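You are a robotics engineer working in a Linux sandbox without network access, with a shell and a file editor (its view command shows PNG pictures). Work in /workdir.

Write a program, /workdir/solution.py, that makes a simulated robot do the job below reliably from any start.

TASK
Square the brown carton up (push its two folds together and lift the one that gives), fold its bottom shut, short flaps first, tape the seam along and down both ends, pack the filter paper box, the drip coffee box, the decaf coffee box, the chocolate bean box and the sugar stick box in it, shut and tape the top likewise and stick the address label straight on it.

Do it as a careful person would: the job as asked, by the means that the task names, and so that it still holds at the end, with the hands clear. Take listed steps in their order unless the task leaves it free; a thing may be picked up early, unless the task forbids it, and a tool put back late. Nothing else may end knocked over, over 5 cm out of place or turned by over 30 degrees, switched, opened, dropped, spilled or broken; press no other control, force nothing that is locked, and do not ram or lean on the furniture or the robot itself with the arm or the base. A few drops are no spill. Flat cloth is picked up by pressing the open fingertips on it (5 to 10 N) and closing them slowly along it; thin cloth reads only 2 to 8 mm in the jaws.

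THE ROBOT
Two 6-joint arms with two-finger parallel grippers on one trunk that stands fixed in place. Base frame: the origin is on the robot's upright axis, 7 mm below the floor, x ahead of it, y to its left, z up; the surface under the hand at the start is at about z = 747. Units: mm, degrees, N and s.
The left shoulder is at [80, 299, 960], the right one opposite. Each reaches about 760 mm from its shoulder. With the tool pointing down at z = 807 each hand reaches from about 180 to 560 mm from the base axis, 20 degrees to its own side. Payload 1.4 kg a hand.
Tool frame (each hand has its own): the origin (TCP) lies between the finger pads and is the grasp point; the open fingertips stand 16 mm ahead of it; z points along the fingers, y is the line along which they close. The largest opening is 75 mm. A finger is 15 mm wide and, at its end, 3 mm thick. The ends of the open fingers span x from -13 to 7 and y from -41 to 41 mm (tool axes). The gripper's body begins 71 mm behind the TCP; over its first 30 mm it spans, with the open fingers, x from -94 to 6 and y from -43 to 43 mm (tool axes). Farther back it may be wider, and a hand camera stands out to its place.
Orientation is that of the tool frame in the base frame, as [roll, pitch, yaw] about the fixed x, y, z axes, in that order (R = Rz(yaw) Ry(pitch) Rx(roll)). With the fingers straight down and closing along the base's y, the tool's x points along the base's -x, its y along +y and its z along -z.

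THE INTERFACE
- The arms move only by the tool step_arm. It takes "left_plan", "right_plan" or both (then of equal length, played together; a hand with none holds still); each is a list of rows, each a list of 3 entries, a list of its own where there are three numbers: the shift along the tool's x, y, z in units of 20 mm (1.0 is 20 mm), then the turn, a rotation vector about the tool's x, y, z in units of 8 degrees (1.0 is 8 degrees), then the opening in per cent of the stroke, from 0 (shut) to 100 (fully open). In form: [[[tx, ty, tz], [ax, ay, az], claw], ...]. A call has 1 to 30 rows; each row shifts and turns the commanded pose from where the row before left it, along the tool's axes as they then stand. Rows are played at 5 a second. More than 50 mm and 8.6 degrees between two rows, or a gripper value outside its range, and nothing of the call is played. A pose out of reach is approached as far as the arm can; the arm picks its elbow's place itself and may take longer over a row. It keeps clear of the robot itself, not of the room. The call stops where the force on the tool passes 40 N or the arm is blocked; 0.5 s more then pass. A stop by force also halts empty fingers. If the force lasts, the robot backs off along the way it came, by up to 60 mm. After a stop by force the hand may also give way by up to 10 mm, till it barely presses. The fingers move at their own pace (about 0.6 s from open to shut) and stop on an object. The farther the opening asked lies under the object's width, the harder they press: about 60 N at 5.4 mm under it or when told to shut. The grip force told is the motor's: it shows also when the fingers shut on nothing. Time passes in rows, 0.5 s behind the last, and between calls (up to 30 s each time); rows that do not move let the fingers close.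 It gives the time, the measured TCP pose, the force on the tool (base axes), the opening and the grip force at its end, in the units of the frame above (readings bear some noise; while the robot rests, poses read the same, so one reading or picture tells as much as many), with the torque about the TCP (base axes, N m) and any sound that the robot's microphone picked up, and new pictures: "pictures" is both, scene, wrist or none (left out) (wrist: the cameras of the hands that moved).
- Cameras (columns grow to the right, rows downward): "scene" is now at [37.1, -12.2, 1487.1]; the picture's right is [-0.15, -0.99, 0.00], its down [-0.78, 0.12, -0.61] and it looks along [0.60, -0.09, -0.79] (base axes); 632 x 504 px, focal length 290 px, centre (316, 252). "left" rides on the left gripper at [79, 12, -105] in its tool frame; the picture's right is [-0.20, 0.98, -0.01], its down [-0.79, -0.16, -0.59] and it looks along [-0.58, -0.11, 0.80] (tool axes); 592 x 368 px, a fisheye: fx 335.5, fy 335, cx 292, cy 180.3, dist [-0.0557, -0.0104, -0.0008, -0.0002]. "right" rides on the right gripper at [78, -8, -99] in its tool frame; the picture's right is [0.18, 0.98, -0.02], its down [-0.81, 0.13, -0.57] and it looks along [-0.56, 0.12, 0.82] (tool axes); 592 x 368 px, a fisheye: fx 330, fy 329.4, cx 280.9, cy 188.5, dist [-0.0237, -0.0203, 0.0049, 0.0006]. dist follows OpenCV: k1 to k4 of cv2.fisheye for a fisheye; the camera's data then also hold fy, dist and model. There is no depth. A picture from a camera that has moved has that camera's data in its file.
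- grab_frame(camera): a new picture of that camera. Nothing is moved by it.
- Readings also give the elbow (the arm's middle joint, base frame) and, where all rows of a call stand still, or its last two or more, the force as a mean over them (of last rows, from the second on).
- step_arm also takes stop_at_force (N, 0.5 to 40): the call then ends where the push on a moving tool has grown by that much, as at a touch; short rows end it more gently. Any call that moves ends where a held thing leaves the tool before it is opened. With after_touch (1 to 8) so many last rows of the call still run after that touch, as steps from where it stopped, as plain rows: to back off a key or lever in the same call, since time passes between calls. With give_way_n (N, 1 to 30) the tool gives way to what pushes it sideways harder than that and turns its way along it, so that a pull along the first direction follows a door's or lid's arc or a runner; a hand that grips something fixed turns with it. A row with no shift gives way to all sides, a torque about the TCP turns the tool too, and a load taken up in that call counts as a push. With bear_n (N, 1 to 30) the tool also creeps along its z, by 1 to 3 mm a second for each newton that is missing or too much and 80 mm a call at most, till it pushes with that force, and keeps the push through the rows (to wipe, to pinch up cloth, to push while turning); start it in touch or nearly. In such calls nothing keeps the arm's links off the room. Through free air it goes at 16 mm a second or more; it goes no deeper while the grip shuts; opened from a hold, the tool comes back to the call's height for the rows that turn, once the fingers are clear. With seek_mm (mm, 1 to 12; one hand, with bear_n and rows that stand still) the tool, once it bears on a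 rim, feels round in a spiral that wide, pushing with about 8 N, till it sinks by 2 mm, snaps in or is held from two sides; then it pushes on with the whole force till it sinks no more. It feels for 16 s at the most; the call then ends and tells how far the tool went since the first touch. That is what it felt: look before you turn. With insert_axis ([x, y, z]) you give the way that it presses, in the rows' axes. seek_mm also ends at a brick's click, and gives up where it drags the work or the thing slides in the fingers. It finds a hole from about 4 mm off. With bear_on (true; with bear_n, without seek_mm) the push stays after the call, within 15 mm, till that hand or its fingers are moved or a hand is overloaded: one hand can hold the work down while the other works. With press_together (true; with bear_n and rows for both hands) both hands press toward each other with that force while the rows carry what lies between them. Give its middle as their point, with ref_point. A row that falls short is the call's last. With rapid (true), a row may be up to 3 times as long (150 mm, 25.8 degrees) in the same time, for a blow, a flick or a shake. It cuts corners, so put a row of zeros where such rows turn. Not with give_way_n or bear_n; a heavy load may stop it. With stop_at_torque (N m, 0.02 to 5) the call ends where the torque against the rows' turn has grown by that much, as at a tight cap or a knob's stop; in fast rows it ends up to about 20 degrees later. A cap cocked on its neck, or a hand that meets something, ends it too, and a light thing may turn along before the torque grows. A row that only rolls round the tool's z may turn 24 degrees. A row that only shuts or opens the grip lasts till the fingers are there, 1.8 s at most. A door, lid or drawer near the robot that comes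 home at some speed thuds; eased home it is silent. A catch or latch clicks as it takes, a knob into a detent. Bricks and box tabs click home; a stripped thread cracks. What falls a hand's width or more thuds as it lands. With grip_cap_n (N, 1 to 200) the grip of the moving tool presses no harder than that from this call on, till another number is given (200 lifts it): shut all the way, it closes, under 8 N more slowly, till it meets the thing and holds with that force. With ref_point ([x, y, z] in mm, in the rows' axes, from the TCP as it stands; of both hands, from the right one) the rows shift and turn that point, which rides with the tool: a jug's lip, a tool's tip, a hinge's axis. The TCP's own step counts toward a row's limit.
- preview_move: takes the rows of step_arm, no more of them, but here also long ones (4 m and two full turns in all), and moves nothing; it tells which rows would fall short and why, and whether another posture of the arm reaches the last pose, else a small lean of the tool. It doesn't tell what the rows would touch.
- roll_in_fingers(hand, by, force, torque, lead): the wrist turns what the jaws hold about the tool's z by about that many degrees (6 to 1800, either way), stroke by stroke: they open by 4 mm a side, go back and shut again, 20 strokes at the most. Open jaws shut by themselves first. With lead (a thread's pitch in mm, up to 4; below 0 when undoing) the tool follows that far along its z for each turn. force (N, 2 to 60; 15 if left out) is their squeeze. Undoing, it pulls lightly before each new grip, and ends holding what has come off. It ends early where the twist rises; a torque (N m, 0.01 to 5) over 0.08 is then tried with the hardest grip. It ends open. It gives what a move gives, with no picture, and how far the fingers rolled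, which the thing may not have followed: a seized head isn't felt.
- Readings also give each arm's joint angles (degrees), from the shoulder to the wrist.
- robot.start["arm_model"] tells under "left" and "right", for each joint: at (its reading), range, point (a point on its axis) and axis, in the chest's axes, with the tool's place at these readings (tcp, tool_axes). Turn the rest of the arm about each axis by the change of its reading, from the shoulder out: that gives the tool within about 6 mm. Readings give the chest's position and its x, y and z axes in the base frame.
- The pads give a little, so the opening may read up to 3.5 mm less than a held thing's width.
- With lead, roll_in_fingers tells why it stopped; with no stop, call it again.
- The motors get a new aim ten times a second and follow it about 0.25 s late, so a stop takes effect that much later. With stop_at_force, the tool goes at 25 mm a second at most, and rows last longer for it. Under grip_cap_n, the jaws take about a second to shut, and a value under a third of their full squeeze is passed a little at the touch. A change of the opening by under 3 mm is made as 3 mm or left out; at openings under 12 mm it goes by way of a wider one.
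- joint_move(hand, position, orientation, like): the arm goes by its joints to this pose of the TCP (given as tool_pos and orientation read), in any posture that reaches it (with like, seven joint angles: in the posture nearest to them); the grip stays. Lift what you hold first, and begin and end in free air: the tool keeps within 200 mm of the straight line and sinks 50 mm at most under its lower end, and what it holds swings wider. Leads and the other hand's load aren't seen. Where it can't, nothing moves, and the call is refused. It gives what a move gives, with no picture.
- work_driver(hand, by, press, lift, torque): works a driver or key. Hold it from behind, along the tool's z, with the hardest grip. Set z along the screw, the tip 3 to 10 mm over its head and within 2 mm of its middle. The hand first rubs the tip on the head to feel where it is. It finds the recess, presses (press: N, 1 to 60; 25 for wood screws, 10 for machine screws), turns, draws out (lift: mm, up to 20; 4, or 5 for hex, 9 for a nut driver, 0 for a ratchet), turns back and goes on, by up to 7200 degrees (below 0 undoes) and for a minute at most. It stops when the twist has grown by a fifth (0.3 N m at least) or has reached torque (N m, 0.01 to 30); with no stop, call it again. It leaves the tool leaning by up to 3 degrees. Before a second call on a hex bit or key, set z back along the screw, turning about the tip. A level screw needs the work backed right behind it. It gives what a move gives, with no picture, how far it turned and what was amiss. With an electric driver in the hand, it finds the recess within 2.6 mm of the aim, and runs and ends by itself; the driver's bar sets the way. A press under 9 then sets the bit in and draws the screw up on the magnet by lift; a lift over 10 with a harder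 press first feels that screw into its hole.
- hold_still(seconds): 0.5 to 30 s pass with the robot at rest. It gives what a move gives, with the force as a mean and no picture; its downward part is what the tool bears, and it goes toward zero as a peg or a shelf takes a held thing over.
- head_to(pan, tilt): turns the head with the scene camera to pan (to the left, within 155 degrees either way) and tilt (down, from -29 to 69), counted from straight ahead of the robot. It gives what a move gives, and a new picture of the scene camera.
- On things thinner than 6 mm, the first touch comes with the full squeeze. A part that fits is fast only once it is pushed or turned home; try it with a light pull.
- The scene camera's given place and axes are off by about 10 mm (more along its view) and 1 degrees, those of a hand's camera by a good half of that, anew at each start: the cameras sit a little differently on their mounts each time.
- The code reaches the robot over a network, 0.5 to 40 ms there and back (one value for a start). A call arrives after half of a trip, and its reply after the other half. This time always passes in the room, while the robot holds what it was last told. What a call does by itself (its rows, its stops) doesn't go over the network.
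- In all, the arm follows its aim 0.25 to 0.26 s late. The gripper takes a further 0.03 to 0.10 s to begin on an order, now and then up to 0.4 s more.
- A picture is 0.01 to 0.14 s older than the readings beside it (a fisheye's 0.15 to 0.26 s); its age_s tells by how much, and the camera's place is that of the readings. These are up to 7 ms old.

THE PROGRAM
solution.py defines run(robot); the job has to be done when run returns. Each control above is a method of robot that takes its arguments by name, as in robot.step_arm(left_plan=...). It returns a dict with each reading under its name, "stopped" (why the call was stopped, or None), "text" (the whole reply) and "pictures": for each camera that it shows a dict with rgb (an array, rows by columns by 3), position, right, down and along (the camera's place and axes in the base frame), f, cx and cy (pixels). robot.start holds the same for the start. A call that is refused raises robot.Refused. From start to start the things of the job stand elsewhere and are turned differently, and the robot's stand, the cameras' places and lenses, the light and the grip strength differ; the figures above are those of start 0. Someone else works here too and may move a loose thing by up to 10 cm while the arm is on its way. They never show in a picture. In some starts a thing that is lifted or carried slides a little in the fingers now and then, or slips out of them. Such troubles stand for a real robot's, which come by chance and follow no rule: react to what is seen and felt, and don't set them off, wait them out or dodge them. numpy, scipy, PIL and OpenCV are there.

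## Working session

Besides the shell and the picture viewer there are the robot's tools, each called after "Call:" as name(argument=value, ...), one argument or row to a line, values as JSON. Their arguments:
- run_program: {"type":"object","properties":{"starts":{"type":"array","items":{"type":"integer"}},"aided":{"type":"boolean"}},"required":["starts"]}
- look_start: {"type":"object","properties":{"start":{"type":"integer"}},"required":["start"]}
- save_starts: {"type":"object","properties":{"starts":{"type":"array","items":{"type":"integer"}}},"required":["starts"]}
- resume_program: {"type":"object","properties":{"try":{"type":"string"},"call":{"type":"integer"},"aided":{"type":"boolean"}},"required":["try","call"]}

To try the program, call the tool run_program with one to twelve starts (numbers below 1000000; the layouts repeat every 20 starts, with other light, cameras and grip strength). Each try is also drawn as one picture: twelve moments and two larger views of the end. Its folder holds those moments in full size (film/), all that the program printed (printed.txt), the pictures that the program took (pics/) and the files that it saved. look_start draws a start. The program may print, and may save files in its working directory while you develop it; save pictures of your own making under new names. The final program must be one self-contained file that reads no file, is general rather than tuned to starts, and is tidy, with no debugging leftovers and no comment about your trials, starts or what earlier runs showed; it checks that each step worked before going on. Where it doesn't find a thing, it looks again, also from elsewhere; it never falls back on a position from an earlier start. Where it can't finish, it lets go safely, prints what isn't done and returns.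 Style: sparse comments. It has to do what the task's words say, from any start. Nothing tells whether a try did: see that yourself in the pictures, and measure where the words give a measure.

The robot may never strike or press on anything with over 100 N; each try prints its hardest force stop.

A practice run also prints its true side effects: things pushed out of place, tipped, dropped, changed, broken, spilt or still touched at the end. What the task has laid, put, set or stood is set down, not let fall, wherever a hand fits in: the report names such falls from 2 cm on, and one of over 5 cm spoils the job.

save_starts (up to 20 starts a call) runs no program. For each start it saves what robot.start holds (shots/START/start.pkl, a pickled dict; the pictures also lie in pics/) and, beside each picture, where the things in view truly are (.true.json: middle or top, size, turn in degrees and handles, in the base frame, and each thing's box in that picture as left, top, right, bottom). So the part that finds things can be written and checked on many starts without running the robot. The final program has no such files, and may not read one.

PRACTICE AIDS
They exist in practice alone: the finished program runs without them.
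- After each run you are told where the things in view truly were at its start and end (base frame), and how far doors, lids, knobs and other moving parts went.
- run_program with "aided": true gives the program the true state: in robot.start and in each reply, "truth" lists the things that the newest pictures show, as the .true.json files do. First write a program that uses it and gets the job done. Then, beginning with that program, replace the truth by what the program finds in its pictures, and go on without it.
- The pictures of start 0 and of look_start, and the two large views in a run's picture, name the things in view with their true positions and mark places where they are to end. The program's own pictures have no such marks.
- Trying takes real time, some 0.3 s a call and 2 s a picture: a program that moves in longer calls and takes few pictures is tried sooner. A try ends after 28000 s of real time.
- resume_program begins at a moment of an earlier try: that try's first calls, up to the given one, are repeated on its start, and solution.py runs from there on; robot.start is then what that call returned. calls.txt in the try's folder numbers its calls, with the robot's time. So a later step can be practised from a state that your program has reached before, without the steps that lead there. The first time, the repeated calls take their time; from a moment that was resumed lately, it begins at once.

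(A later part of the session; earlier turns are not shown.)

Call:
run_program(
  starts=[300,301,303,306,309,312,315,318,602,604,607,613],
  aided=true,
)

```text
start 300: the program ran to its end; ended at 1986 s after 1119 calls; force stops 0; side effects: none; picture: runs/083_start300/film.png
truly, at the start (base frame, mm): brown carton middle [436.0, 54.0, 749.0], turned -94.0 degrees; filter paper box middle [618.0, 102.0, 762.0], turned 123.0 degrees; brown carton inside top [392.0, 57.0, 826.0], turned -94.0 degrees; drip coffee box middle [556.0, 224.0, 768.0], turned -10.0 degrees; decaf coffee box middle [620.0, 367.0, 768.0], turned 90.0 degrees; chocolate bean box middle [439.0, 298.0, 765.0], turned 178.0 degrees; sugar stick box middle [324.0, 360.0, 763.0], turned 8.0 degrees; address label middle [374.0, -428.0, 823.0], turned -94.0 degrees; brown carton back bottom flap middle [338.0, -90.0, 758.0], turned to 0.0 degrees (shut 90.0, open 0.0); brown carton front bottom flap middle [348.0, 60.0, 749.0], turned to 0.0 degrees (shut 90.0, open 0.0); brown carton back wall middle [427.0, -95.0, 758.0], turned to 178.0 degrees (shut 90.0, open 0.0); brown carton left bottom flap middle [354.0, 95.0, 756.0], turned to 0.0 degrees (shut 90.0, open 0.0); brown carton left wall middle [439.0, 89.0, 756.0], turned to 2.0 degrees (shut 90.0, open 0.0); brown carton back top flap middle [516.0, -101.0, 758.0], turned to 0.0 degrees (shut 90.0, open 0.0); brown carton front top flap middle [525.0, 49.0, 749.0], turned to 0.0 degrees (shut 90.0, open 0.0); brown carton left top flap middle [523.0, 84.0, 756.0], turned to 0.0 degrees (shut 90.0, open 0.0)
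truly, at the end (base frame, mm): address label middle [374.0, -428.0, 823.0], turned -94.0 degrees; label feeder middle [407.0, -430.0, 785.0], turned -94.0 degrees; roast sample tin middle [350.0, -766.0, 779.0], turned -94.0 degrees; red tape gun middle [463.0, -280.0, 777.0], turned 10.0 degrees; riser knob middle [440.0, -768.0, 757.0], turned -94.0 degrees; roast sample tin middle [345.0, -841.0, 779.0], turned -94.0 degrees
truly, parts that move: brown carton back bottom flap turns from 90 (shut) to 0 (open) degrees: 0 at the start, -1.4 to 90.7 on the way, 90 at the end; brown carton front bottom flap turns from 90 (shut) to 0 (open) degrees: 0 at the start, -4.7 to 90.6 on the way, 90 at the end; brown carton back wall turns from 90 (shut) to 0 (open) degrees: 178 at the start, 45 to 178 on the way, 89 at the end; brown carton left bottom flap turns from 90 (shut) to 0 (open) degrees: 0 at the start, 0 to 163.8 on the way, 90 at the end; brown carton left wall turns from 90 (shut) to 0 (open) degrees: 2 at the start, 2 to 135 on the way, 91 at the end; brown carton back top flap turns from 90 (shut) to 0 (open) degrees: 0 at the start, 0 to 90.3 on the way, 52.6 at the end; brown carton front top flap turns from 90 (shut) to 0 (open) degrees: 0 at the start, -0.5 to 90.3 on the way, 52.5 at the end; brown carton left top flap turns from 90 (shut) to 0 (open) degrees: 0 at the start, 0 to 110.7 on the way, 87.9 at the end
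Trouble: the tape does not take on the carton.
Trouble: the tape does not take on the carton.
Trouble: the tape does not take on the carton.
Trouble: the tape does not take on the carton.
Trouble: the tape does not take on the carton.

start 301: the program ran to its end; ended at 1999 s after 1128 calls; force stops 0; side effects: none; picture: runs/083_start301/film.png
truly, at the start (base frame, mm): brown carton middle [354.0, 103.0, 734.0], turned -84.0 degrees; filter paper box middle [308.0, 304.0, 747.0], turned 111.0 degrees; brown carton inside top [310.0, 98.0, 811.0], turned -84.0 degrees; drip coffee box middle [225.0, 457.0, 753.0], turned -135.0 degrees; decaf coffee box middle [415.0, 260.0, 753.0], turned 167.0 degrees; chocolate bean box middle [363.0, 435.0, 750.0], turned 42.0 degrees; sugar stick box middle [210.0, 302.0, 748.0], turned -25.0 degrees; address label middle [371.0, -383.0, 808.0], turned -84.0 degrees; label feeder middle [404.0, -380.0, 770.0], turned -84.0 degrees; red tape gun middle [430.0, -232.0, 762.0], turned 4.0 degrees; brown carton right bottom flap middle [288.0, -90.0, 737.0], turned to -0.0 degrees (shut 90.0, open 0.0); brown carton left bottom flap middle [266.0, 129.0, 741.0], turned to 0.0 degrees (shut 90.0, open 0.0); brown carton right wall middle [373.0, -82.0, 737.0], turned to 2.0 degrees (shut 90.0, open 0.0); brown carton left wall middle [351.0, 138.0, 741.0], turned to 2.0 degrees (shut 90.0, open 0.0); brown carton back bottom flap middle [281.0, -55.0, 744.0], turned to 0.0 degrees (shut 90.0, open 0.0); brown carton back wall middle [369.0, -46.0, 744.0], turned to 178.0 degrees (shut 90.0, open 0.0)
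truly, at the end (base frame, mm): address label middle [371.0, -383.0, 808.0], turned -84.0 degrees; label feeder middle [404.0, -380.0, 770.0], turned -84.0 degrees; roast sample tin middle [402.0, -721.0, 764.0], turned -84.0 degrees; red tape gun middle [436.0, -229.0, 762.0], turned 6.0 degrees; roast sample tin middle [409.0, -795.0, 764.0], turned -84.0 degrees; riser knob middle [491.0, -708.0, 742.0], turned -84.0 degrees
truly, parts that move: brown carton right bottom flap turns from 90 (shut) to 0 (open) degrees: -0 at the start, -0 to 168.8 on the way, 89.7 at the end; brown carton left bottom flap turns from 90 (shut) to 0 (open) degrees: 0 at the start, 0 to 164.2 on the way, 89.7 at the end; brown carton right wall turns from 90 (shut) to 0 (open) degrees: 2 at the start, 2 to 135 on the way, 91.1 at the end; brown carton left wall turns from 90 (shut) to 0 (open) degrees: 2 at the start, 2 to 104.6 on the way, 91.1 at the end; brown carton back bottom flap turns from 90 (shut) to 0 (open) degrees: 0 at the start, -1.4 to 90.7 on the way, 90.1 at the end; brown carton back wall turns from 90 (shut) to 0 (open) degrees: 178 at the start, 45 to 178 on the way, 88.9 at the end; brown carton back top flap turns from 90 (shut) to 0 (open) degrees: 0 at the start, -1.3 to 90.3 on the way, 52.7 at the end; brown carton left top flap turns from 90 (shut) to 0 (open) degrees: 0 at the start, 0 to 111.3 on the way, 88 at the end
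Trouble: the tape does not take on the carton.
Trouble: the tape does not take on the carton.
Trouble: the tape does not take on the carton.
Trouble: the tape does not take on the carton.
Trouble: the tape does not take on the carton.

start 303: the program ran to its end; ended at 1539 s after 817 calls; force stops 0; side effects: mo gun is still touched; picture: runs/083_start303/film.png
truly, at the start (base frame, mm): filter paper box middle [717.0, 393.0, 756.0], turned -115.0 degrees; brown carton inside top [426.0, 255.0, 820.0], turned -113.0 degrees; drip coffee box middle [608.0, 492.0, 762.0], turned 43.0 degrees; decaf coffee box middle [312.0, 315.0, 762.0], turned -85.0 degrees; chocolate bean box middle [344.0, 473.0, 759.0], turned 62.0 degrees; sugar stick box middle [660.0, 115.0, 757.0], turned 47.0 degrees; address label middle [539.0, -366.0, 817.0], turned -76.0 degrees; brown carton left bottom flap middle [403.0, 303.0, 750.0], turned to 0.0 degrees (shut 90.0, open 0.0); brown carton front bottom flap middle [386.0, 272.0, 743.0], turned to 0.0 degrees (shut 90.0, open 0.0); brown carton left wall middle [481.0, 269.0, 750.0], turned to 2.0 degrees (shut 90.0, open 0.0); brown carton back bottom flap middle [326.0, 135.0, 753.0], turned to 0.0 degrees (shut 90.0, open 0.0); red tape gun middle [467.0, -182.0, 771.0], turned -4.0 degrees; label feeder middle [571.0, -358.0, 779.0], turned -76.0 degrees; brown carton right bottom flap middle [316.0, 101.0, 746.0], turned to -0.0 degrees (shut 90.0, open 0.0); brown carton left top flap middle [559.0, 236.0, 750.0], turned to 0.0 degrees (shut 90.0, open 0.0); brown carton back wall middle [408.0, 99.0, 753.0], turned to 178.0 degrees (shut 90.0, open 0.0)
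truly, at the end (base frame, mm): brown carton middle [559.0, 104.0, 794.0], turned -91.0 degrees; address label middle [539.0, -366.0, 817.0], turned -76.0 degrees; red tape gun middle [343.0, -26.0, 1190.0], turned 0.0 degrees; brown carton back top flap middle [436.0, 107.0, 868.0], turned to 51.9 degrees (shut 90.0, open 0.0); brown carton right top flap middle [481.0, 32.0, 843.0], turned to 87.1 degrees (shut 90.0, open 0.0); brown carton front top flap middle [529.0, 105.0, 868.0], turned to 51.6 degrees (shut 90.0, open 0.0); brown carton back wall middle [405.0, 108.0, 794.0], turned to 90.1 degrees (shut 90.0, open 0.0); brown carton right wall middle [480.0, -6.0, 794.0], turned to 89.9 degrees (shut 90.0, open 0.0); brown carton left top flap middle [484.0, 180.0, 843.0], turned to 87.1 degrees (shut 90.0, open 0.0)
truly, parts that move: brown carton left bottom flap turns from 90 (shut) to 0 (open) degrees: 0 at the start, 0 to 166.6 on the way, 90 at the end; brown carton front bottom flap turns from 90 (shut) to 0 (open) degrees: 0 at the start, -3.9 to 91 on the way, 90.1 at the end; brown carton left wall turns from 90 (shut) to 0 (open) degrees: 2 at the start, 2 to 102.7 on the way, 89.9 at the end; brown carton back bottom flap turns from 90 (shut) to 0 (open) degrees: 0 at the start, 0 to 91 on the way, 90.1 at the end; brown carton right bottom flap turns from 90 (shut) to 0 (open) degrees: -0 at the start, -0 to 167.5 on the way, 89.8 at the end; brown carton left top flap turns from 90 (shut) to 0 (open) degrees: 0 at the start, 0 to 110.1 on the way, 87.1 at the end; brown carton back wall turns from 90 (shut) to 0 (open) degrees: 178 at the start, 48.9 to 178 on the way, 90.1 at the end; brown carton right wall turns from 90 (shut) to 0 (open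) degrees: 2 at the start, 2 to 131.1 on the way, 89.9 at the end
Trouble: stopped in row 4 (left hand): the held thing left the tool; the commanded pose is now the measured one.
Trouble: the tape does not take on the carton.
Trouble: the left hand missed the tape gun's handle.
Trouble: the left arm finds no free way.
Trouble: the left arm finds no free way.
Trouble: the left arm finds no free way.
Trouble: the left arm finds no free way.

start 306: the program ran to its end; ended at 2131 s after 1166 calls; force stops 0; side effects: none; picture: runs/083_start306/film.png
truly, at the start (base frame, mm): brown carton middle [415.0, 77.0, 740.0], turned -81.0 degrees; filter paper box middle [663.0, 354.0, 752.0], turned 68.0 degrees; brown carton inside top [371.0, 70.0, 817.0], turned -81.0 degrees; drip coffee box middle [302.0, 304.0, 758.0], turned 71.0 degrees; decaf coffee box middle [536.0, 329.0, 758.0], turned 80.0 degrees; chocolate bean box middle [607.0, -2.0, 755.0], turned -75.0 degrees; sugar stick box middle [418.0, 398.0, 753.0], turned -88.0 degrees; address label middle [374.0, -393.0, 813.0], turned -118.0 degrees; label feeder middle [403.0, -409.0, 776.0], turned -118.0 degrees; slate coaster middle [433.0, 709.0, 742.0], turned 44.0 degrees; red tape gun middle [447.0, -233.0, 767.0], turned -10.0 degrees; brown carton right bottom flap middle [359.0, -119.0, 743.0], turned to -0.0 degrees (shut 90.0, open 0.0); roast sample tin middle [377.0, -723.0, 769.0], turned -91.0 degrees; brown carton back bottom flap middle [350.0, -85.0, 749.0], turned to 0.0 degrees (shut 90.0, open 0.0); brown carton right wall middle [443.0, -107.0, 743.0], turned to 2.0 degrees (shut 90.0, open 0.0); riser knob middle [467.0, -720.0, 747.0], turned -91.0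 degrees
truly, at the end (base frame, mm): address label middle [374.0, -393.0, 813.0], turned -118.0 degrees; label feeder middle [403.0, -409.0, 776.0], turned -118.0 degrees; roast sample tin middle [377.0, -723.0, 769.0], turned -91.0 degrees; roast sample tin middle [376.0, -798.0, 769.0], turned -91.0 degrees; riser knob middle [467.0, -720.0, 747.0], turned -91.0 degrees; red tape gun middle [453.0, -228.0, 767.0], turned -8.0 degrees
truly, parts that move: brown carton right bottom flap turns from 90 (shut) to 0 (open) degrees: -0 at the start, -0 to 168.3 on the way, 89.8 at the end; brown carton back bottom flap turns from 90 (shut) to 0 (open) degrees: 0 at the start, -1.5 to 90.9 on the way, 90 at the end; brown carton right wall turns from 90 (shut) to 0 (open) degrees: 2 at the start, 2 to 135 on the way, 91 at the end; brown carton left wall turns from 90 (shut) to 0 (open) degrees: 2 at the start, 2 to 135 on the way, 91 at the end; brown carton left bottom flap turns from 90 (shut) to 0 (open) degrees: 0 at the start, 0 to 164 on the way, 90 at the end; brown carton left top flap turns from 90 (shut) to 0 (open) degrees: 0 at the start, 0 to 110.4 on the way, 88 at the end; brown carton front bottom flap turns from 90 (shut) to 0 (open) degrees: 0 at the start, -3.4 to 90.8 on the way, 90 at the end; brown carton front top flap turns from 90 (shut) to 0 (open) degrees: 0 at the start, -0.7 to 90.3 on the way, 52.2 at the end
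Trouble: stopped in row 5 (left hand): the held thing left the tool; the commanded pose is now the measured one.
Trouble: the decaf coffee box is not where it was.
Trouble: stopped in row 19 (left hand): the held thing left the tool; the commanded pose is now the measured one.
Trouble: the tape does not take on the carton.
Trouble: the tape does not take on the carton.
Trouble: the tape does not take on the carton.
Trouble: the tape does not take on the carton.
Trouble: the tape does not take on the carton.

start 309: the program ran to its end; ended at 2006 s after 1123 calls; force stops 0; side effects: none; picture: runs/083_start309/film.png
truly, at the start (base frame, mm): brown carton middle [366.0, 93.0, 751.0], turned -99.0 degrees; filter paper box middle [404.0, 397.0, 763.0], turned -178.0 degrees; brown carton inside top [322.0, 100.0, 828.0], turned -99.0 degrees; drip coffee box middle [315.0, 480.0, 769.0], turned -75.0 degrees; decaf coffee box middle [260.0, 307.0, 769.0], turned -156.0 degrees; chocolate bean box middle [590.0, 344.0, 766.0], turned 56.0 degrees; sugar stick box middle [449.0, 294.0, 764.0], turned -65.0 degrees; address label middle [419.0, -400.0, 825.0], turned -72.0 degrees; brown carton back bottom flap middle [255.0, -41.0, 760.0], turned to 0.0 degrees (shut 90.0, open 0.0); brown carton back wall middle [342.0, -55.0, 760.0], turned to 178.0 degrees (shut 90.0, open 0.0); brown carton front bottom flap middle [278.0, 107.0, 751.0], turned to 0.0 degrees (shut 90.0, open 0.0); brown carton left bottom flap middle [288.0, 141.0, 758.0], turned to 0.0 degrees (shut 90.0, open 0.0); brown carton back top flap middle [430.0, -69.0, 760.0], turned to 0.0 degrees (shut 90.0, open 0.0); brown carton left wall middle [372.0, 128.0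, 758.0], turned to 2.0 degrees (shut 90.0, open 0.0); brown carton front top flap middle [454.0, 79.0, 751.0], turned to 0.0 degrees (shut 90.0, open 0.0); brown carton left top flap middle [455.0, 114.0, 758.0], turned to 0.0 degrees (shut 90.0, open 0.0)
truly, at the end (base frame, mm): address label middle [419.0, -400.0, 825.0], turned -72.0 degrees; label feeder middle [450.0, -389.0, 787.0], turned -72.0 degrees; roast sample tin middle [408.0, -715.0, 780.0], turned -87.0 degrees; roast sample tin middle [412.0, -790.0, 780.0], turned -87.0 degrees; riser knob middle [497.0, -706.0, 758.0], turned -87.0 degrees
truly, parts that move: brown carton back bottom flap turns from 90 (shut) to 0 (open) degrees: 0 at the start, -1.4 to 90.6 on the way, 90.1 at the end; brown carton back wall turns from 90 (shut) to 0 (open) degrees: 178 at the start, 45 to 178 on the way, 88.9 at the end; brown carton front bottom flap turns from 90 (shut) to 0 (open) degrees: 0 at the start, -4.4 to 90.6 on the way, 90 at the end; brown carton left bottom flap turns from 90 (shut) to 0 (open) degrees: 0 at the start, 0 to 166.3 on the way, 89.8 at the end; brown carton back top flap turns from 90 (shut) to 0 (open) degrees: 0 at the start, -0.6 to 90.3 on the way, 52.7 at the end; brown carton left wall turns from 90 (shut) to 0 (open) degrees: 2 at the start, 2 to 135 on the way, 91.1 at the end; brown carton front top flap turns from 90 (shut) to 0 (open) degrees: 0 at the start, -0.7 to 90.3 on the way, 52.5 at the end; brown carton left top flap turns from 90 (shut) to 0 (open) degrees: 0 at the start, 0 to 111.8 on the way, 88 at the end
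Trouble: the tape does not take on the carton.
Trouble: an arm fell short of its goal.
Trouble: the tape does not take on the carton.
Trouble: the tape does not take on the carton.
Trouble: the tape does not take on the carton.

start 312: the program ran to its end; ended at 1992 s after 1104 calls; force stops 0; side effects: none; picture: runs/083_start312/film.png
truly, at the start (base frame, mm): brown carton middle [280.0, 79.0, 749.0], turned -79.0 degrees; filter paper box middle [360.0, 432.0, 761.0], turned 28.0 degrees; brown carton inside top [236.0, 70.0, 826.0], turned -79.0 degrees; drip coffee box middle [377.0, 313.0, 767.0], turned -94.0 degrees; decaf coffee box middle [478.0, 166.0, 767.0], turned 111.0 degrees; chocolate bean box middle [286.0, 245.0, 764.0], turned -6.0 degrees; sugar stick box middle [580.0, 259.0, 762.0], turned -60.0 degrees; address label middle [305.0, -480.0, 822.0], turned -111.0 degrees; brown carton back wall middle [310.0, -68.0, 758.0], turned to 178.0 degrees (shut 90.0, open 0.0); brown carton back bottom flap middle [223.0, -86.0, 758.0], turned to 0.0 degrees (shut 90.0, open 0.0); brown carton back top flap middle [397.0, -51.0, 758.0], turned to 0.0 degrees (shut 90.0, open 0.0); brown carton front bottom flap middle [193.0, 61.0, 749.0], turned to 0.0 degrees (shut 90.0, open 0.0); brown carton left wall middle [273.0, 113.0, 755.0], turned to 2.0 degrees (shut 90.0, open 0.0); brown carton left bottom flap middle [190.0, 96.0, 755.0], turned to 0.0 degrees (shut 90.0, open 0.0); brown carton front top flap middle [367.0, 96.0, 749.0], turned to 0.0 degrees (shut 90.0, open 0.0); brown carton left top flap middle [356.0, 130.0, 755.0], turned to 0.0 degrees (shut 90.0, open 0.0)
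truly, at the end (base frame, mm): address label middle [305.0, -480.0, 822.0], turned -111.0 degrees; label feeder middle [336.0, -492.0, 785.0], turned -111.0 degrees; red tape gun middle [385.0, -292.0, 776.0], turned -14.0 degrees; roast sample tin middle [292.0, -781.0, 778.0], turned -94.0 degrees; riser knob middle [382.0, -782.0, 756.0], turned -94.0 degrees; roast sample tin middle [287.0, -856.0, 778.0], turned -94.0 degrees
truly, parts that move: brown carton back wall turns from 90 (shut) to 0 (open) degrees: 178 at the start, 45 to 178 on the way, 88.9 at the end; brown carton back bottom flap turns from 90 (shut) to 0 (open) degrees: 0 at the start, -1.7 to 90.6 on the way, 90 at the end; brown carton back top flap turns from 90 (shut) to 0 (open) degrees: 0 at the start, 0 to 90.3 on the way, 52.7 at the end; brown carton front bottom flap turns from 90 (shut) to 0 (open) degrees: 0 at the start, -4.2 to 90.6 on the way, 90 at the end; brown carton left wall turns from 90 (shut) to 0 (open) degrees: 2 at the start, 2 to 109.6 on the way, 91.1 at the end; brown carton left bottom flap turns from 90 (shut) to 0 (open) degrees: 0 at the start, 0 to 166.3 on the way, 90 at the end; brown carton front top flap turns from 90 (shut) to 0 (open) degrees: 0 at the start, -0.4 to 90.3 on the way, 51.9 at the end; brown carton left top flap turns from 90 (shut) to 0 (open) degrees: 0 at the start, 0 to 110.3 on the way, 88.1 at the end
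Trouble: the drip coffee box is not where it was.
Trouble: the tape does not take on the carton.
Trouble: the tape does not take on the carton.
Trouble: the tape does not take on the carton.
Trouble: the tape does not take on the carton.
Trouble: the tape does not take on the carton.

start 315: the program ran to its end; ended at 1828 s after 1003 calls; force stops 0; side effects: none; picture: runs/083_start315/film.png
truly, at the start (base frame, mm): brown carton middle [404.0, 87.0, 748.0], turned -77.0 degrees; filter paper box middle [512.0, 451.0, 760.0], turned -61.0 degrees; brown carton inside top [360.0, 77.0, 825.0], turned -77.0 degrees; drip coffee box middle [732.0, 356.0, 766.0], turned -79.0 degrees; decaf coffee box middle [548.0, 263.0, 766.0], turned 20.0 degrees; chocolate bean box middle [644.0, 258.0, 763.0], turned 92.0 degrees; sugar stick box middle [351.0, 238.0, 761.0], turned 174.0 degrees; address label middle [441.0, -405.0, 821.0], turned -101.0 degrees; brown carton back bottom flap middle [351.0, -79.0, 757.0], turned to 0.0 degrees (shut 90.0, open 0.0); brown carton left bottom flap middle [313.0, 102.0, 754.0], turned to 0.0 degrees (shut 90.0, open 0.0); brown carton left wall middle [396.0, 121.0, 754.0], turned to 2.0 degrees (shut 90.0, open 0.0); brown carton front bottom flap middle [317.0, 67.0, 748.0], turned to 0.0 degrees (shut 90.0, open 0.0); brown carton back wall middle [438.0, -59.0, 757.0], turned to 178.0 degrees (shut 90.0, open 0.0); brown carton left top flap middle [479.0, 140.0, 754.0], turned to 0.0 degrees (shut 90.0, open 0.0); brown carton front top flap middle [490.0, 107.0, 748.0], turned to 0.0 degrees (shut 90.0, open 0.0); brown carton back top flap middle [524.0, -39.0, 757.0], turned to 0.0 degrees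 (shut 90.0, open 0.0)
truly, at the end (base frame, mm): address label middle [441.0, -405.0, 821.0], turned -101.0 degrees; label feeder middle [474.0, -412.0, 784.0], turned -101.0 degrees; roast sample tin middle [452.0, -718.0, 777.0], turned -90.0 degrees; roast sample tin middle [452.0, -793.0, 777.0], turned -90.0 degrees
truly, parts that move: brown carton back bottom flap turns from 90 (shut) to 0 (open) degrees: 0 at the start, -1.4 to 90.6 on the way, 90 at the end; brown carton left bottom flap turns from 90 (shut) to 0 (open) degrees: 0 at the start, 0 to 166.1 on the way, 89.7 at the end; brown carton left wall turns from 90 (shut) to 0 (open) degrees: 2 at the start, 2 to 135 on the way, 91.1 at the end; brown carton front bottom flap turns from 90 (shut) to 0 (open) degrees: 0 at the start, -4.8 to 90.6 on the way, 90 at the end; brown carton back wall turns from 90 (shut) to 0 (open) degrees: 178 at the start, 45 to 178 on the way, 88.9 at the end; brown carton left top flap turns from 90 (shut) to 0 (open) degrees: 0 at the start, 0 to 111.8 on the way, 88 at the end; brown carton front top flap turns from 90 (shut) to 0 (open) degrees: 0 at the start, 0 to 90.3 on the way, 52.4 at the end; brown carton back top flap turns from 90 (shut) to 0 (open) degrees: 0 at the start, 0 to 90.3 on the way, 52.7 at the end
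Trouble: the tape does not take on the carton.
Trouble: the tape does not take on the carton.
Trouble: the tape does not take on the carton.
Trouble: stopped in row 8 (right hand): the held thing left the tool; the commanded pose is now the measured one.
Trouble: stopped in row 8 (right hand): the held thing left the tool; the commanded pose is now the measured one.

start 318: the program ran to its end; ended at 2008 s after 1115 calls; force stops 0; side effects: none; picture: runs/083_start318/film.png
truly, at the start (base frame, mm): brown carton middle [433.0, 101.0, 742.0], turned -99.0 degrees; filter paper box middle [270.0, 292.0, 754.0], turned -4.0 degrees; brown carton inside top [389.0, 108.0, 819.0], turned -99.0 degrees; drip coffee box middle [602.0, 326.0, 760.0], turned -34.0 degrees; decaf coffee box middle [404.0, 416.0, 760.0], turned -22.0 degrees; chocolate bean box middle [243.0, 151.0, 757.0], turned -4.0 degrees; sugar stick box middle [464.0, 303.0, 755.0], turned 2.0 degrees; address label middle [332.0, -408.0, 815.0], turned -88.0 degrees; brown carton back bottom flap middle [322.0, -33.0, 751.0], turned to 0.0 degrees (shut 90.0, open 0.0); brown carton back wall middle [409.0, -47.0, 751.0], turned to 178.0 degrees (shut 90.0, open 0.0); brown carton front bottom flap middle [345.0, 115.0, 742.0], turned to 0.0 degrees (shut 90.0, open 0.0); brown carton left bottom flap middle [355.0, 149.0, 749.0], turned to 0.0 degrees (shut 90.0, open 0.0); brown carton left wall middle [439.0, 136.0, 749.0], turned to 2.0 degrees (shut 90.0, open 0.0); brown carton back top flap middle [497.0, -61.0, 751.0], turned to 0.0 degrees (shut 90.0, open 0.0); red tape gun middle [346.0, -264.0, 769.0], turned 20.0 degrees; brown carton front top flap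 middle [521.0, 87.0, 742.0], turned to 0.0 degrees (shut 90.0, open 0.0)
truly, at the end (base frame, mm): address label middle [332.0, -408.0, 815.0], turned -88.0 degrees; label feeder middle [365.0, -407.0, 778.0], turned -88.0 degrees; roast sample tin middle [331.0, -721.0, 771.0], turned -90.0 degrees; red tape gun middle [357.0, -265.0, 769.0], turned 22.0 degrees; riser knob middle [421.0, -716.0, 749.0], turned -90.0 degrees; roast sample tin middle [332.0, -796.0, 771.0], turned -90.0 degrees; riser post middle [506.0, -723.0, 802.0], turned -90.0 degrees; riser knob middle [421.0, -769.0, 749.0], turned -90.0 degrees; riser post middle [506.0, -771.0, 802.0], turned -90.0 degrees
truly, parts that move: brown carton back bottom flap turns from 90 (shut) to 0 (open) degrees: 0 at the start, -2 to 90.7 on the way, 90 at the end; brown carton back wall turns from 90 (shut) to 0 (open) degrees: 178 at the start, 45 to 178 on the way, 88.8 at the end; brown carton front bottom flap turns from 90 (shut) to 0 (open) degrees: 0 at the start, -4 to 90.7 on the way, 90.1 at the end; brown carton left bottom flap turns from 90 (shut) to 0 (open) degrees: 0 at the start, 0 to 166 on the way, 90 at the end; brown carton left wall turns from 90 (shut) to 0 (open) degrees: 2 at the start, 2 to 108.4 on the way, 91.2 at the end; brown carton back top flap turns from 90 (shut) to 0 (open) degrees: 0 at the start, -0.2 to 90.3 on the way, 52.6 at the end; brown carton front top flap turns from 90 (shut) to 0 (open) degrees: 0 at the start, -0.4 to 90.3 on the way, 52.5 at the end; brown carton left top flap turns from 90 (shut) to 0 (open) degrees: 0 at the start, 0 to 110 on the way, 88.1 at the end
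Trouble: the tape does not take on the carton.
Trouble: the tape does not take on the carton.
Trouble: the tape does not take on the carton.
Trouble: the tape does not take on the carton.
Trouble: the tape does not take on the carton.

start 602: the program ran to its end; ended at 2272 s after 1242 calls; force stops 0; side effects: none; picture: runs/083_start602/film.png
truly, at the start (base frame, mm): brown carton middle [474.0, 69.0, 743.0], turned -86.0 degrees; filter paper box middle [576.0, 374.0, 755.0], turned -96.0 degrees; brown carton inside top [429.0, 66.0, 819.0], turned -86.0 degrees; drip coffee box middle [398.0, 393.0, 761.0], turned 10.0 degrees; decaf coffee box middle [638.0, 207.0, 761.0], turned 67.0 degrees; chocolate bean box middle [309.0, 209.0, 758.0], turned 112.0 degrees; sugar stick box middle [455.0, 257.0, 756.0], turned 112.0 degrees; address label middle [472.0, -417.0, 816.0], turned -86.0 degrees; brown carton back bottom flap middle [394.0, -86.0, 752.0], turned to 0.0 degrees (shut 90.0, open 0.0); brown carton front bottom flap middle [385.0, 63.0, 743.0], turned to 0.0 degrees (shut 90.0, open 0.0); brown carton left bottom flap middle [387.0, 98.0, 749.0], turned to 0.0 degrees (shut 90.0, open 0.0); brown carton left wall middle [471.0, 104.0, 749.0], turned to 2.0 degrees (shut 90.0, open 0.0); brown carton back wall middle [483.0, -81.0, 752.0], turned to 178.0 degrees (shut 90.0, open 0.0); brown carton left top flap middle [556.0, 109.0, 749.0], turned to 0.0 degrees (shut 90.0, open 0.0); brown carton back top flap middle [571.0, -76.0, 752.0], turned to 0.0 degrees (shut 90.0, open 0.0); brown carton front top flap middle [562.0, 74.0, 743.0], turned to 0.0 degrees (shut 90.0, open 0.0)
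truly, at the end (base frame, mm): address label middle [472.0, -417.0, 816.0], turned -86.0 degrees; label feeder middle [504.0, -415.0, 778.0], turned -86.0 degrees; roast sample tin middle [489.0, -756.0, 772.0], turned -86.0 degrees
truly, parts that move: brown carton back bottom flap turns from 90 (shut) to 0 (open) degrees: 0 at the start, -1.5 to 90.6 on the way, 90 at the end; brown carton front bottom flap turns from 90 (shut) to 0 (open) degrees: 0 at the start, -4.1 to 90.6 on the way, 90 at the end; brown carton left bottom flap turns from 90 (shut) to 0 (open) degrees: 0 at the start, 0 to 166.4 on the way, 89.9 at the end; brown carton left wall turns from 90 (shut) to 0 (open) degrees: 2 at the start, 2 to 135 on the way, 91.1 at the end; brown carton back wall turns from 90 (shut) to 0 (open) degrees: 178 at the start, 45 to 178 on the way, 88.9 at the end; brown carton left top flap turns from 90 (shut) to 0 (open) degrees: 0 at the start, 0 to 108.3 on the way, 88 at the end; brown carton back top flap turns from 90 (shut) to 0 (open) degrees: 0 at the start, -0.8 to 90.3 on the way, 52.6 at the end; brown carton front top flap turns from 90 (shut) to 0 (open) degrees: 0 at the start, -0.4 to 90.3 on the way, 52.5 at the end
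Trouble: TEST DROP 2.
Trouble: TEST DROP 5.
Trouble: the tape does not take on the carton.
Trouble: the tape does not take on the carton.
Trouble: the tape does not take on the carton.
Trouble: the tape does not take on the carton.

start 604: the program ran to its end; ended at 1975 s after 1139 calls; force stops 0; side effects: none; picture: runs/083_start604/film.png
truly, at the start (base frame, mm): brown carton middle [342.0, 140.0, 738.0], turned -76.0 degrees; filter paper box middle [582.0, 485.0, 750.0], turned -145.0 degrees; brown carton inside top [298.0, 130.0, 815.0], turned -76.0 degrees; drip coffee box middle [590.0, 333.0, 756.0], turned 47.0 degrees; decaf coffee box middle [332.0, 370.0, 756.0], turned 13.0 degrees; chocolate bean box middle [457.0, 396.0, 753.0], turned -18.0 degrees; sugar stick box middle [462.0, 328.0, 751.0], turned 176.0 degrees; address label middle [307.0, -377.0, 811.0], turned -80.0 degrees; brown carton back bottom flap middle [291.0, -27.0, 747.0], turned to 0.0 degrees (shut 90.0, open 0.0); brown carton back wall middle [378.0, -5.0, 747.0], turned to 178.0 degrees (shut 90.0, open 0.0); brown carton front bottom flap middle [255.0, 119.0, 738.0], turned to 0.0 degrees (shut 90.0, open 0.0); brown carton left bottom flap middle [251.0, 154.0, 744.0], turned to 0.0 degrees (shut 90.0, open 0.0); brown carton left wall middle [333.0, 174.0, 744.0], turned to 2.0 degrees (shut 90.0, open 0.0); brown carton back top flap middle [464.0, 16.0, 747.0], turned to 0.0 degrees (shut 90.0, open 0.0); brown carton front top flap middle [428.0, 162.0, 738.0], turned to 0.0 degrees (shut 90.0, open 0.0); brown carton left top flap middle [416.0, 195.0, 744.0], turned to 0.0 degrees (shut 90.0, open 0.0)
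truly, at the end (base frame, mm): address label middle [307.0, -377.0, 811.0], turned -80.0 degrees; label feeder middle [339.0, -372.0, 774.0], turned -80.0 degrees; roast sample tin middle [418.0, -685.0, 767.0], turned -89.0 degrees; roast sample tin middle [419.0, -760.0, 767.0], turned -89.0 degrees; riser knob middle [507.0, -679.0, 745.0], turned -89.0 degrees
truly, parts that move: brown carton back bottom flap turns from 90 (shut) to 0 (open) degrees: 0 at the start, -1.4 to 90.6 on the way, 90 at the end; brown carton back wall turns from 90 (shut) to 0 (open) degrees: 178 at the start, 45 to 178 on the way, 89 at the end; brown carton front bottom flap turns from 90 (shut) to 0 (open) degrees: 0 at the start, -3.8 to 90.6 on the way, 90 at the end; brown carton left bottom flap turns from 90 (shut) to 0 (open) degrees: 0 at the start, 0 to 166.5 on the way, 89.9 at the end; brown carton left wall turns from 90 (shut) to 0 (open) degrees: 2 at the start, 2 to 108.3 on the way, 91 at the end; brown carton back top flap turns from 90 (shut) to 0 (open) degrees: 0 at the start, -0.4 to 90.3 on the way, 52.7 at the end; brown carton front top flap turns from 90 (shut) to 0 (open) degrees: 0 at the start, -0.6 to 90.3 on the way, 52.2 at the end; brown carton left top flap turns from 90 (shut) to 0 (open) degrees: 0 at the start, 0 to 111.9 on the way, 88 at the end
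Trouble: TEST DROP 4.
Trouble: stopped in row 4 (right hand): the held thing left the tool; the commanded pose is now the measured one.
Trouble: the tape does not take on the carton.
Trouble: the tape does not take on the carton.
Trouble: the tape does not take on the carton.
Trouble: the tape does not take on the carton.

start 607: the program ran to its end; ended at 2096 s after 1107 calls; force stops 0; side effects: none; picture: runs/083_start607/film.png
truly, at the start (base frame, mm): filter paper box middle [532.0, 593.0, 744.0], turned 11.0 degrees; brown carton inside top [494.0, 244.0, 809.0], turned -117.0 degrees; drip coffee box middle [362.0, 331.0, 750.0], turned 91.0 degrees; decaf coffee box middle [548.0, 451.0, 750.0], turned -42.0 degrees; chocolate bean box middle [417.0, 573.0, 747.0], turned -76.0 degrees; sugar stick box middle [717.0, 562.0, 745.0], turned -6.0 degrees; address label middle [416.0, -304.0, 805.0], turned -100.0 degrees; brown carton right bottom flap middle [373.0, 98.0, 735.0], turned to -0.0 degrees (shut 90.0, open 0.0); brown carton back bottom flap middle [386.0, 131.0, 741.0], turned to 0.0 degrees (shut 90.0, open 0.0); brown carton right wall middle [448.0, 59.0, 735.0], turned to 2.0 degrees (shut 90.0, open 0.0); brown carton back wall middle [464.0, 90.0, 741.0], turned to 178.0 degrees (shut 90.0, open 0.0); brown carton back top flap middle [543.0, 49.0, 741.0], turned to 0.0 degrees (shut 90.0, open 0.0); brown carton front bottom flap middle [454.0, 264.0, 732.0], turned to 0.0 degrees (shut 90.0, open 0.0); red tape gun middle [556.0, -143.0, 759.0], turned -24.0 degrees; label feeder middle [448.0, -309.0, 768.0], turned -100.0 degrees; brown carton left bottom flap middle [474.0, 293.0, 739.0], turned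 to 0.0 degrees (shut 90.0, open 0.0)
truly, at the end (base frame, mm): brown carton middle [558.0, 106.0, 783.0], turned -91.0 degrees; address label middle [453.0, 103.0, 835.0], turned 0.0 degrees; label feeder middle [448.0, -309.0, 768.0], turned -100.0 degrees; roast sample tin middle [479.0, -610.0, 761.0], turned -90.0 degrees; roast sample tin middle [479.0, -685.0, 761.0], turned -90.0 degrees; brown carton left wall middle [483.0, 220.0, 783.0], turned to 91.0 degrees (shut 90.0, open 0.0); brown carton left top flap middle [482.0, 182.0, 829.0], turned to 90.0 degrees (shut 90.0, open 0.0)
truly, parts that move: brown carton right bottom flap turns from 90 (shut) to 0 (open) degrees: -0 at the start, -0 to 168.6 on the way, 89.7 at the end; brown carton back bottom flap turns from 90 (shut) to 0 (open) degrees: 0 at the start, -1.4 to 90.6 on the way, 90 at the end; brown carton right wall turns from 90 (shut) to 0 (open) degrees: 2 at the start, 2 to 135 on the way, 91 at the end; brown carton back wall turns from 90 (shut) to 0 (open) degrees: 178 at the start, 45 to 178 on the way, 89 at the end; brown carton back top flap turns from 90 (shut) to 0 (open) degrees: 0 at the start, -1.5 to 90.3 on the way, 90.3 at the end; brown carton front bottom flap turns from 90 (shut) to 0 (open) degrees: 0 at the start, -4.3 to 90.6 on the way, 90 at the end; brown carton left bottom flap turns from 90 (shut) to 0 (open) degrees: 0 at the start, 0 to 165 on the way, 89.7 at the end; brown carton left wall turns from 90 (shut) to 0 (open) degrees: 2 at the start, 2 to 135 on the way, 91 at the end
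Trouble: TEST DROP 7.
Trouble: the filter paper box is not where it was.
Trouble: TEST DROP 2.
Trouble: the right hand missed the tape gun's handle.
Trouble: the right hand missed the tape gun's handle.

start 613: the program ran to its end; ended at 2139 s after 1166 calls; force stops 0; side effects: none; picture: runs/083_start613/film.png
truly, at the start (base frame, mm): brown carton middle [428.0, 175.0, 745.0], turned -72.0 degrees; filter paper box middle [425.0, 499.0, 757.0], turned -152.0 degrees; brown carton inside top [385.0, 161.0, 821.0], turned -72.0 degrees; drip coffee box middle [292.0, 434.0, 763.0], turned -10.0 degrees; decaf coffee box middle [433.0, 380.0, 763.0], turned 36.0 degrees; chocolate bean box middle [568.0, 323.0, 760.0], turned 143.0 degrees; sugar stick box middle [235.0, 265.0, 758.0], turned 68.0 degrees; address label middle [380.0, -372.0, 818.0], turned -72.0 degrees; brown carton back bottom flap middle [390.0, 5.0, 754.0], turned to 0.0 degrees (shut 90.0, open 0.0); brown carton front bottom flap middle [343.0, 148.0, 745.0], turned to 0.0 degrees (shut 90.0, open 0.0); brown carton left bottom flap middle [336.0, 182.0, 751.0], turned to 0.0 degrees (shut 90.0, open 0.0); brown carton back wall middle [474.0, 33.0, 754.0], turned to 178.0 degrees (shut 90.0, open 0.0); brown carton left wall middle [417.0, 208.0, 751.0], turned to 2.0 degrees (shut 90.0, open 0.0); brown carton left top flap middle [498.0, 235.0, 751.0], turned to 0.0 degrees (shut 90.0, open 0.0); brown carton back top flap middle [559.0, 60.0, 754.0], turned to 0.0 degrees (shut 90.0, open 0.0); red tape gun middle [466.0, -186.0, 772.0], turned 15.0 degrees
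truly, at the end (base frame, mm): address label middle [380.0, -372.0, 818.0], turned -72.0 degrees; label feeder middle [412.0, -362.0, 780.0], turned -72.0 degrees; roast sample tin middle [416.0, -670.0, 774.0], turned -86.0 degrees; roast sample tin middle [421.0, -745.0, 774.0], turned -86.0 degrees; riser knob middle [506.0, -660.0, 752.0], turned -86.0 degrees
truly, parts that move: brown carton back bottom flap turns from 90 (shut) to 0 (open) degrees: 0 at the start, -1.5 to 90.7 on the way, 90 at the end; brown carton front bottom flap turns from 90 (shut) to 0 (open) degrees: 0 at the start, -1.1 to 90.6 on the way, 90 at the end; brown carton left bottom flap turns from 90 (shut) to 0 (open) degrees: 0 at the start, 0 to 163.3 on the way, 89.9 at the end; brown carton back wall turns from 90 (shut) to 0 (open) degrees: 178 at the start, 45 to 178 on the way, 88.8 at the end; brown carton left wall turns from 90 (shut) to 0 (open) degrees: 2 at the start, 2 to 135 on the way, 91.2 at the end; brown carton left top flap turns from 90 (shut) to 0 (open) degrees: 0 at the start, 0 to 111.9 on the way, 88.1 at the end; brown carton back top flap turns from 90 (shut) to 0 (open) degrees: 0 at the start, -1.4 to 90.3 on the way, 52.7 at the end; brown carton front top flap turns from 90 (shut) to 0 (open) degrees: 0 at the start, -0.7 to 90.3 on the way, 52.3 at the end
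Trouble: TEST DROP 5.
Trouble: the tape does not take on the carton.
Trouble: the tape does not take on the carton.
Trouble: the tape does not take on the carton.
Trouble: the tape does not take on the carton.
Trouble: the tape does not take on the carton.
```

```bash
cd /workdir && for s in 300 301 312 318; do ./tl 083 $s 9 | head -2 | cut -c1-620; echo; done; echo 607; ./tl 083 607 9 | head -1 | cut -c1-900;  echo bottom; for s in 300 301 312; do ./tl 083 $s 5 | head -1 | cut -c1-330; done
```

```text
-134,-54:1 1 0 f0 r12|-126,-54*:1 1 1 f5 r13 x2|SNAP|-126,-33*:0 0 -2 f6 r14|-126,-12*:0 -1 0 f6 r15|SNAP|-132,-57:1 2 0 f0 r15|-126,-57*:1 3 -1 f8 r16 x2|SNAP|-126,-33*:0 0 0 f8 r17|-126,-12*:1 0 -2 f8 r18|SNAP|-132,-60:1 -1 1 f0 r18|-126,-60*:1 1 2 f9 r19 x2|SNAP|-126,-33*:0 -1 -1 f9 r20|-126,-12*:0 -2 -2 f9 r21|SNAP|-132,-63:3 1 1 f0 r21|-126,-63*:1 1 2 f10 r22 x2|SNAP|-126,-33*:0 -1 -2 f11 r23|-126,-12*:0 -3 -3 f11 r24|SNAP|the tape does not take on the ca
|-134,-54:3 2 -1 f0 r24|-126,-54*:1 2 0 f10 r25 x2|SNAP|-126,-33*:0 0 0 f10 r26|-126,-12*:0 0 -1 f11 r27|SNAP|-132,-57:2 1 -1 f0 r27|-126,-57*:1 1 -1 f12 r28 x2|SNAP|-126,-33*:1 1 -2 f13 r29|-126,-12*:0 1 -1 f13 r30|SNAP|-132,-60:1 1 0 f0 r30|-126,-60*:1 1 -1 f13 r31 x2|SNAP|-126,-33*:0 -1 -2 f14 r32|-126,-12*:0 -1 0 f14 r33|SNAP|-132,-63:5 3 1 f0 r33|-126,-63*:1 3 1 f15 r34 x2|SNAP|-126,-33*:0 1 -3 f17 r36|-126,-12*:0 -1 -3 f17 r37|SNAP|the tape does not take on the ca

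-134,-54:3 2 -1 f0 r14|-126,-54*:1 2 1 f7 r15 x2|SNAP|-126,-33*:0 -1 -2 f8 r16|-126,-12*:1 -1 0 f7 r17|SNAP|-132,-57:3 0 1 f0 r17|-126,-57*:1 1 2 f8 r17 x2|SNAP|-126,-33*:0 -2 0 f9 r19|-126,-12*:0 -3 -1 f9 r20|SNAP|-132,-60:1 0 0 f0 r20|-126,-60*:1 1 2 f10 r21 x2|SNAP|-126,-33*:0 -3 -4 f11 r22|-126,-12*:0 -4 -5 f11 r22|SNAP|-132,-63:2 1 -1 f0 r22|-126,-63*:1 1 3 f12 r23 x2|SNAP|-126,-33*:0 -2 -4 f13 r24|-126,-12*:0 -3 -3 f14 r25|SNAP|the tape does not take on the ca
|-134,-54:1 -2 0 f0 r25|-126,-54*:0 2 2 f8 r26 x2|SNAP|-126,-33*:0 -1 -1 f8 r27|-126,-12*:0 -1 0 f8 r28|SNAP|-132,-57:1 0 -2 f0 r28|-126,-57*:1 0 0 f11 r28 x2|SNAP|-126,-33*:0 -3 -3 f11 r30|-126,-12*:0 -2 -3 f11 r31|SNAP|-132,-60:2 1 -1 f0 r31|-126,-60*:1 1 0 f12 r32 x2|SNAP|-126,-33*:0 -1 -2 f13 r33|-126,-12*:0 -2 -2 f13 r34|SNAP|-132,-63:4 -1 1 f0 r34|-126,-63*:1 0 3 f14 r35 x2|SNAP|-126,-33*:0 -2 -1 f16 r36|-126,-12*:0 -3 -3 f16 r37|SNAP|the tape does not take on the ca

-134,-54:1 4 0 f0 r13|-126,-54*:0 3 1 f4 r14 x2|SNAP|-126,-33*:0 2 1 f4 r15|-126,-12*:0 1 -2 f5 r16|SNAP|-132,-57:-1 2 0 f0 r16|-126,-57*:0 3 1 f6 r17 x2|SNAP|-126,-33*:0 1 1 f6 r18|-126,-12*:1 0 0 f6 r19|SNAP|-132,-60:1 2 0 f0 r19|-126,-60*:1 2 2 f7 r20 x2|SNAP|-126,-33*:0 1 -1 f8 r21|-126,-12*:1 2 -1 f7 r22|SNAP|-132,-63:1 2 1 f0 r22|-126,-63*:1 6 1 f9 r24 x2|SNAP|-126,-33*:0 2 -2 f10 r25|-126,-12*:0 1 -3 f10 r26|SNAP|the tape does not take on the ca
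|-134,-54:1 3 0 f0 r26|-126,-54*:1 4 1 f7 r27 x2|SNAP|-126,-33*:0 0 3 f8 r28|-126,-12*:0 0 2 f8 r29|SNAP|-132,-57:0 3 1 f0 r29|-126,-57*:1 4 2 f10 r30 x2|SNAP|-126,-33*:0 2 -1 f11 r31|-126,-12*:0 2 0 f11 r32|SNAP|-132,-60:1 3 -1 f0 r32|-126,-60*:1 3 0 f11 r33 x2|SNAP|-126,-33*:0 2 -1 f12 r34|-126,-12*:0 2 -2 f12 r35|SNAP|-132,-63:2 3 1 f0 r35|-126,-63*:2 5 3 f13 r36 x2|SNAP|-126,-33*:0 0 -1 f15 r37|-126,-12*:0 0 -2 f15 r38|SNAP|the tape does not take on the ca

-134,-54:0 3 1 f0 r12 x3|-126,-54*:0 1 1 f3 r13 x2|SNAP|-126,-33*:0 -2 -2 f3 r14|-126,-12*:0 -3 -2 f3 r15|SNAP|-132,-57:1 -3 -3 f0 r15|-126,-57*:1 -2 -1 f5 r16 x2|SNAP|-126,-33*:0 -4 -2 f5 r17|-126,-12*:0 -4 -2 f5 r18|SNAP|-132,-60:-1 -3 -4 f0 r18|-126,-60*:1 -2 -2 f6 r19 x2|SNAP|-126,-33*:0 -4 -2 f6 r21|-126,-12*:0 -4 -2 f7 r22|SNAP|-132,-63:0 -3 -3 f0 r22|-126,-63*:1 -2 -2 f8 r23 x2|SNAP|-126,-33*:0 -3 -3 f9 r25|-126,-12*:0 -5 -3 f9 r26|SNAP|the tape does not take on the ca
|-134,-54:1 4 1 f0 r26 x2|-126,-54*:1 3 0 f7 r27 x2|SNAP|-126,-33*:0 0 1 f7 r28|-126,-12*:0 0 0 f7 r29|SNAP|-132,-57:-2 -3 -2 f0 r29|-126,-57*:1 -1 -1 f9 r30 x2|SNAP|-126,-33*:0 -2 -1 f10 r31|-126,-12*:0 -2 -1 f10 r32|SNAP|-132,-60:1 -2 -2 f0 r32|-126,-60*:1 0 0 f11 r33 x2|SNAP|-126,-33*:0 -2 1 f12 r34|-126,-12*:0 -3 0 f12 r35|SNAP|-132,-63:0 -4 -1 f0 r35|-126,-63*:1 -2 1 f13 r36 x2|SNAP|-126,-33*:0 -2 -1 f14 r38|-126,-12*:0 -2 2 f14 r39|SNAP|the tape does not take on the ca

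607
-134,-54:0 -3 2 f0 r11|-126,-54*:1 -2 4 f4 r12 x2|-126,-33*:0 -4 3 f4 r13|-126,-12*:0 -4 2 f4 r14|-128,-5:-2 -2 6 f0 r0|-126,20:-1 -3 5 f0 r0|-85,20:2 -1 4 f0 r0|-95,12*:2 -4 -2 f0 r1|-72,12*:-9 -6 1 f-3 r2 x2|-50,12*:-4 -3 0 f-2 r3|-45,12*:3 -3 0 f-2 r4|-15,12*:0 -3 0 f-2 r5|20,12*:0 -3 -1 f-2 r6|35,12*:4 -4 0 f-3 r7|70,12*:2 -4 0 f-3 r8|104,12*:2 -5 0 f-4 r9|97,20:4 -3 3 f0 r9 x2|102,20:5 1 -4 f0 r9|132,16:5 0 -3 f0 r9|132,-12:2 -1 -1 f0 r9 x3|126,-13*:1 -2 -4 f-6 r10 x2|126,-35*:0 0 5 f-5 r11|126,-57*:0 0 5 f-5 r12|132,-48:-2 2 -1 f0 r12|SNAP|TEST DROP 2 tape_seam:2775 run_t
bottom
-134,-54:0 2 1 f0 r0|-126,-54*:1 2 1 f6 r0 x2|-126,-33*:0 -1 -3 f7 r1|-126,-12*:0 -1 -3 f7 r2|-128,-5:-1 2 6 f0 r0|-126,20:2 2 5 f0 r0|-84,20:3 0 -2 f0 r0|-94,12*:4 -2 -1 f0 r1|-72,12*:-8 0 0 f-2 r2 x2|-50,12*:-4 0 0 f-2 r3|-45,12*:3 2 0 f-2 r4|-15,12*:3 -2 -1 f-2 r5|20,12*:0 -1 -1 f-2 r6|35,12*:0 0 -1 f-3 r7|70,12*:-1 -3 0 f-4 
-134,-54:3 1 -1 f0 r0|-126,-54*:0 1 -1 f0 r0|-126,-33*:0 -1 1 f0 r1|-126,-12*:0 -2 0 f0 r2|-128,-5:-1 1 5 f0 r0|-126,20:2 0 5 f0 r0 x2|-88,20:2 -2 -2 f0 r0|-98,12*:5 1 0 f1 r2 x2|-72,12*:-8 -1 0 f2 r3 x2|-50,12*:-6 1 0 f2 r4|-45,12*:-2 1 0 f2 r5|-15,12*:2 -1 0 f2 r6|20,12*:-1 1 -1 f2 r7|35,12*:-2 -1 0 f1 r8|70,12*:-2 -2 0 f1 r9|
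-134,-54:2 1 1 f0 r0|-126,-54*:0 1 2 f5 r0 x2|-126,-33*:0 0 0 f5 r1|-126,-12*:0 0 0 f5 r2|-128,-5:-1 3 9 f0 r0|-126,20:0 0 6 f0 r0 x3|-85,20:1 1 -4 f0 r0|-95,12*:6 3 0 f-1 r2 x2|-72,12*:-7 2 0 f-1 r3 x3|-50,12*:-5 1 0 f-1 r4|-45,12*:1 1 0 f-1 r5|-15,12*:4 0 -1 f-1 r6|20,12*:4 0 -1 f-2 r7|35,12*:2 -1 -1 f-3 r8|70,12*:2 -1 0 f-3 r
```

```bash
cd /workdir && ls runs/083_start607/film | head -20; grep -h -o 'heard: [a-z, ]*' runs/083_*/log.txt | sort | uniq -c | sort -rn | head; for s in 300 301 303 306 309 312 315 318 602 604 607 613; do echo "$s $(./tl 083 $s 5 | tr -d '\n' | tr '|' '\n' | grep -E '\*|SNAP|^[a-zA-Z]' | sed -E 's/^(-?[0-9]+,-?[0-9]+)\*:(\S+) (\S+) (\S+) f\S+ r([0-9]+).*/\5/' | cut -c1-12| tr '\n' ' ')"; done; python3 evs.py 083 | tail -15
```

```text
00_0s.png
01_1318s.png
02_1370s.png
03_1581s.png
04_1758s.png
05_1826s.png
06_1962s.png
07_1988s.png
08_2028s.png
09_2065s.png
10_2090s.png
11_2096s.png
    199 heard: snap
    139 heard: snap, rip
     46 heard: rip, snap, rip
      4 heard: thud
      3 heard: rip, snap
      1 heard: thud, thud
300 0 1 2 1 2 3 4 5 6 7 8 9 10 11 12 SNAP 
301 0 1 2 2 3 4 5 6 7 8 9 10 12 13 14 SNAP 
303 0 1 2 1 1 2 3 4 5 6 7 8 9 10 11 SNAP 
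306 0 1 2 1 2 3 4 5 6 7 8 9 9 9 9 10 11 12 SNAP 
309 0 1 2 1 2 3 4 5 6 7 8 9 10 11 12 SNAP 
312 0 1 2 2 3 4 5 6 7 8 9 10 11 12 13 SNAP 
315 1 1 1 1 2 3 1 2 3 4 5 6 7 8 9 10 11 12 SNAP 
318 0 1 2 1 2 3 4 5 6 7 8 9 10 11 12 SNAP 
602 0 1 2 1 2 3 4 5 6 7 8 9 10 11 12 SNAP TEST DROP 2  12 13 14 1 1 2 2 3 4 5 6 7 8 9 10 SNAP 
604 0 1 2 1 2 3 4 5 6 7 8 9 10 11 12 SNAP TEST DROP 4  
607 0 1 2 1 2 3 4 5 6 6 7 8 TEST DROP 7  SNAP 9 10 11 1 2 3 3 4 5 6 7 8 9 10 11 SNAP 
613 TEST DROP 5  0 1 2 1 2 3 3 4 5 6 7 9 10 11 12 SNAP 
-22:T5340 -21:B121 -16:T1411 -15:T1540 -12:B211 -12:B211 -12:T5940 -12:B211 -11:B1111 -10:T2740 -10:B211 -10:T1540 -10:B211 -9:T2540 -9:T5940 -9:T3840 -9:B211 -9:T1640 -9:T2740 -9:B1411 -8:T5540 -8:T3940 -8:T5140 -8:T1540 -8:T5540 -8:T1440 -7:T5140 -7:T5340 -7:T2940 -7:B211 -7:B211 -7:B211 -7:T1540 -7:T2840 -7:B211 -7:T4140 -7:T2730 -6:T6540 -6:T1540 -6:T6840 -6:T1340 -6:T1540 -6:B211 -6:T4040 -6:T4040 -6:T4140 -6:T4240 -6:T6840 -6:T1640 -5:T4040 -5:T5340 -5:T6640 -5:T2740 -4:T3840 -4:T2840 -4:T6440 -3:T4240 -2:T2940 -1:T2840 0:T1740 0:T5640 0:T6940
[-7.6 -2.6 -4.3 -0.8  0.2] [4.  1.7 2.1 2.  1.4]
```

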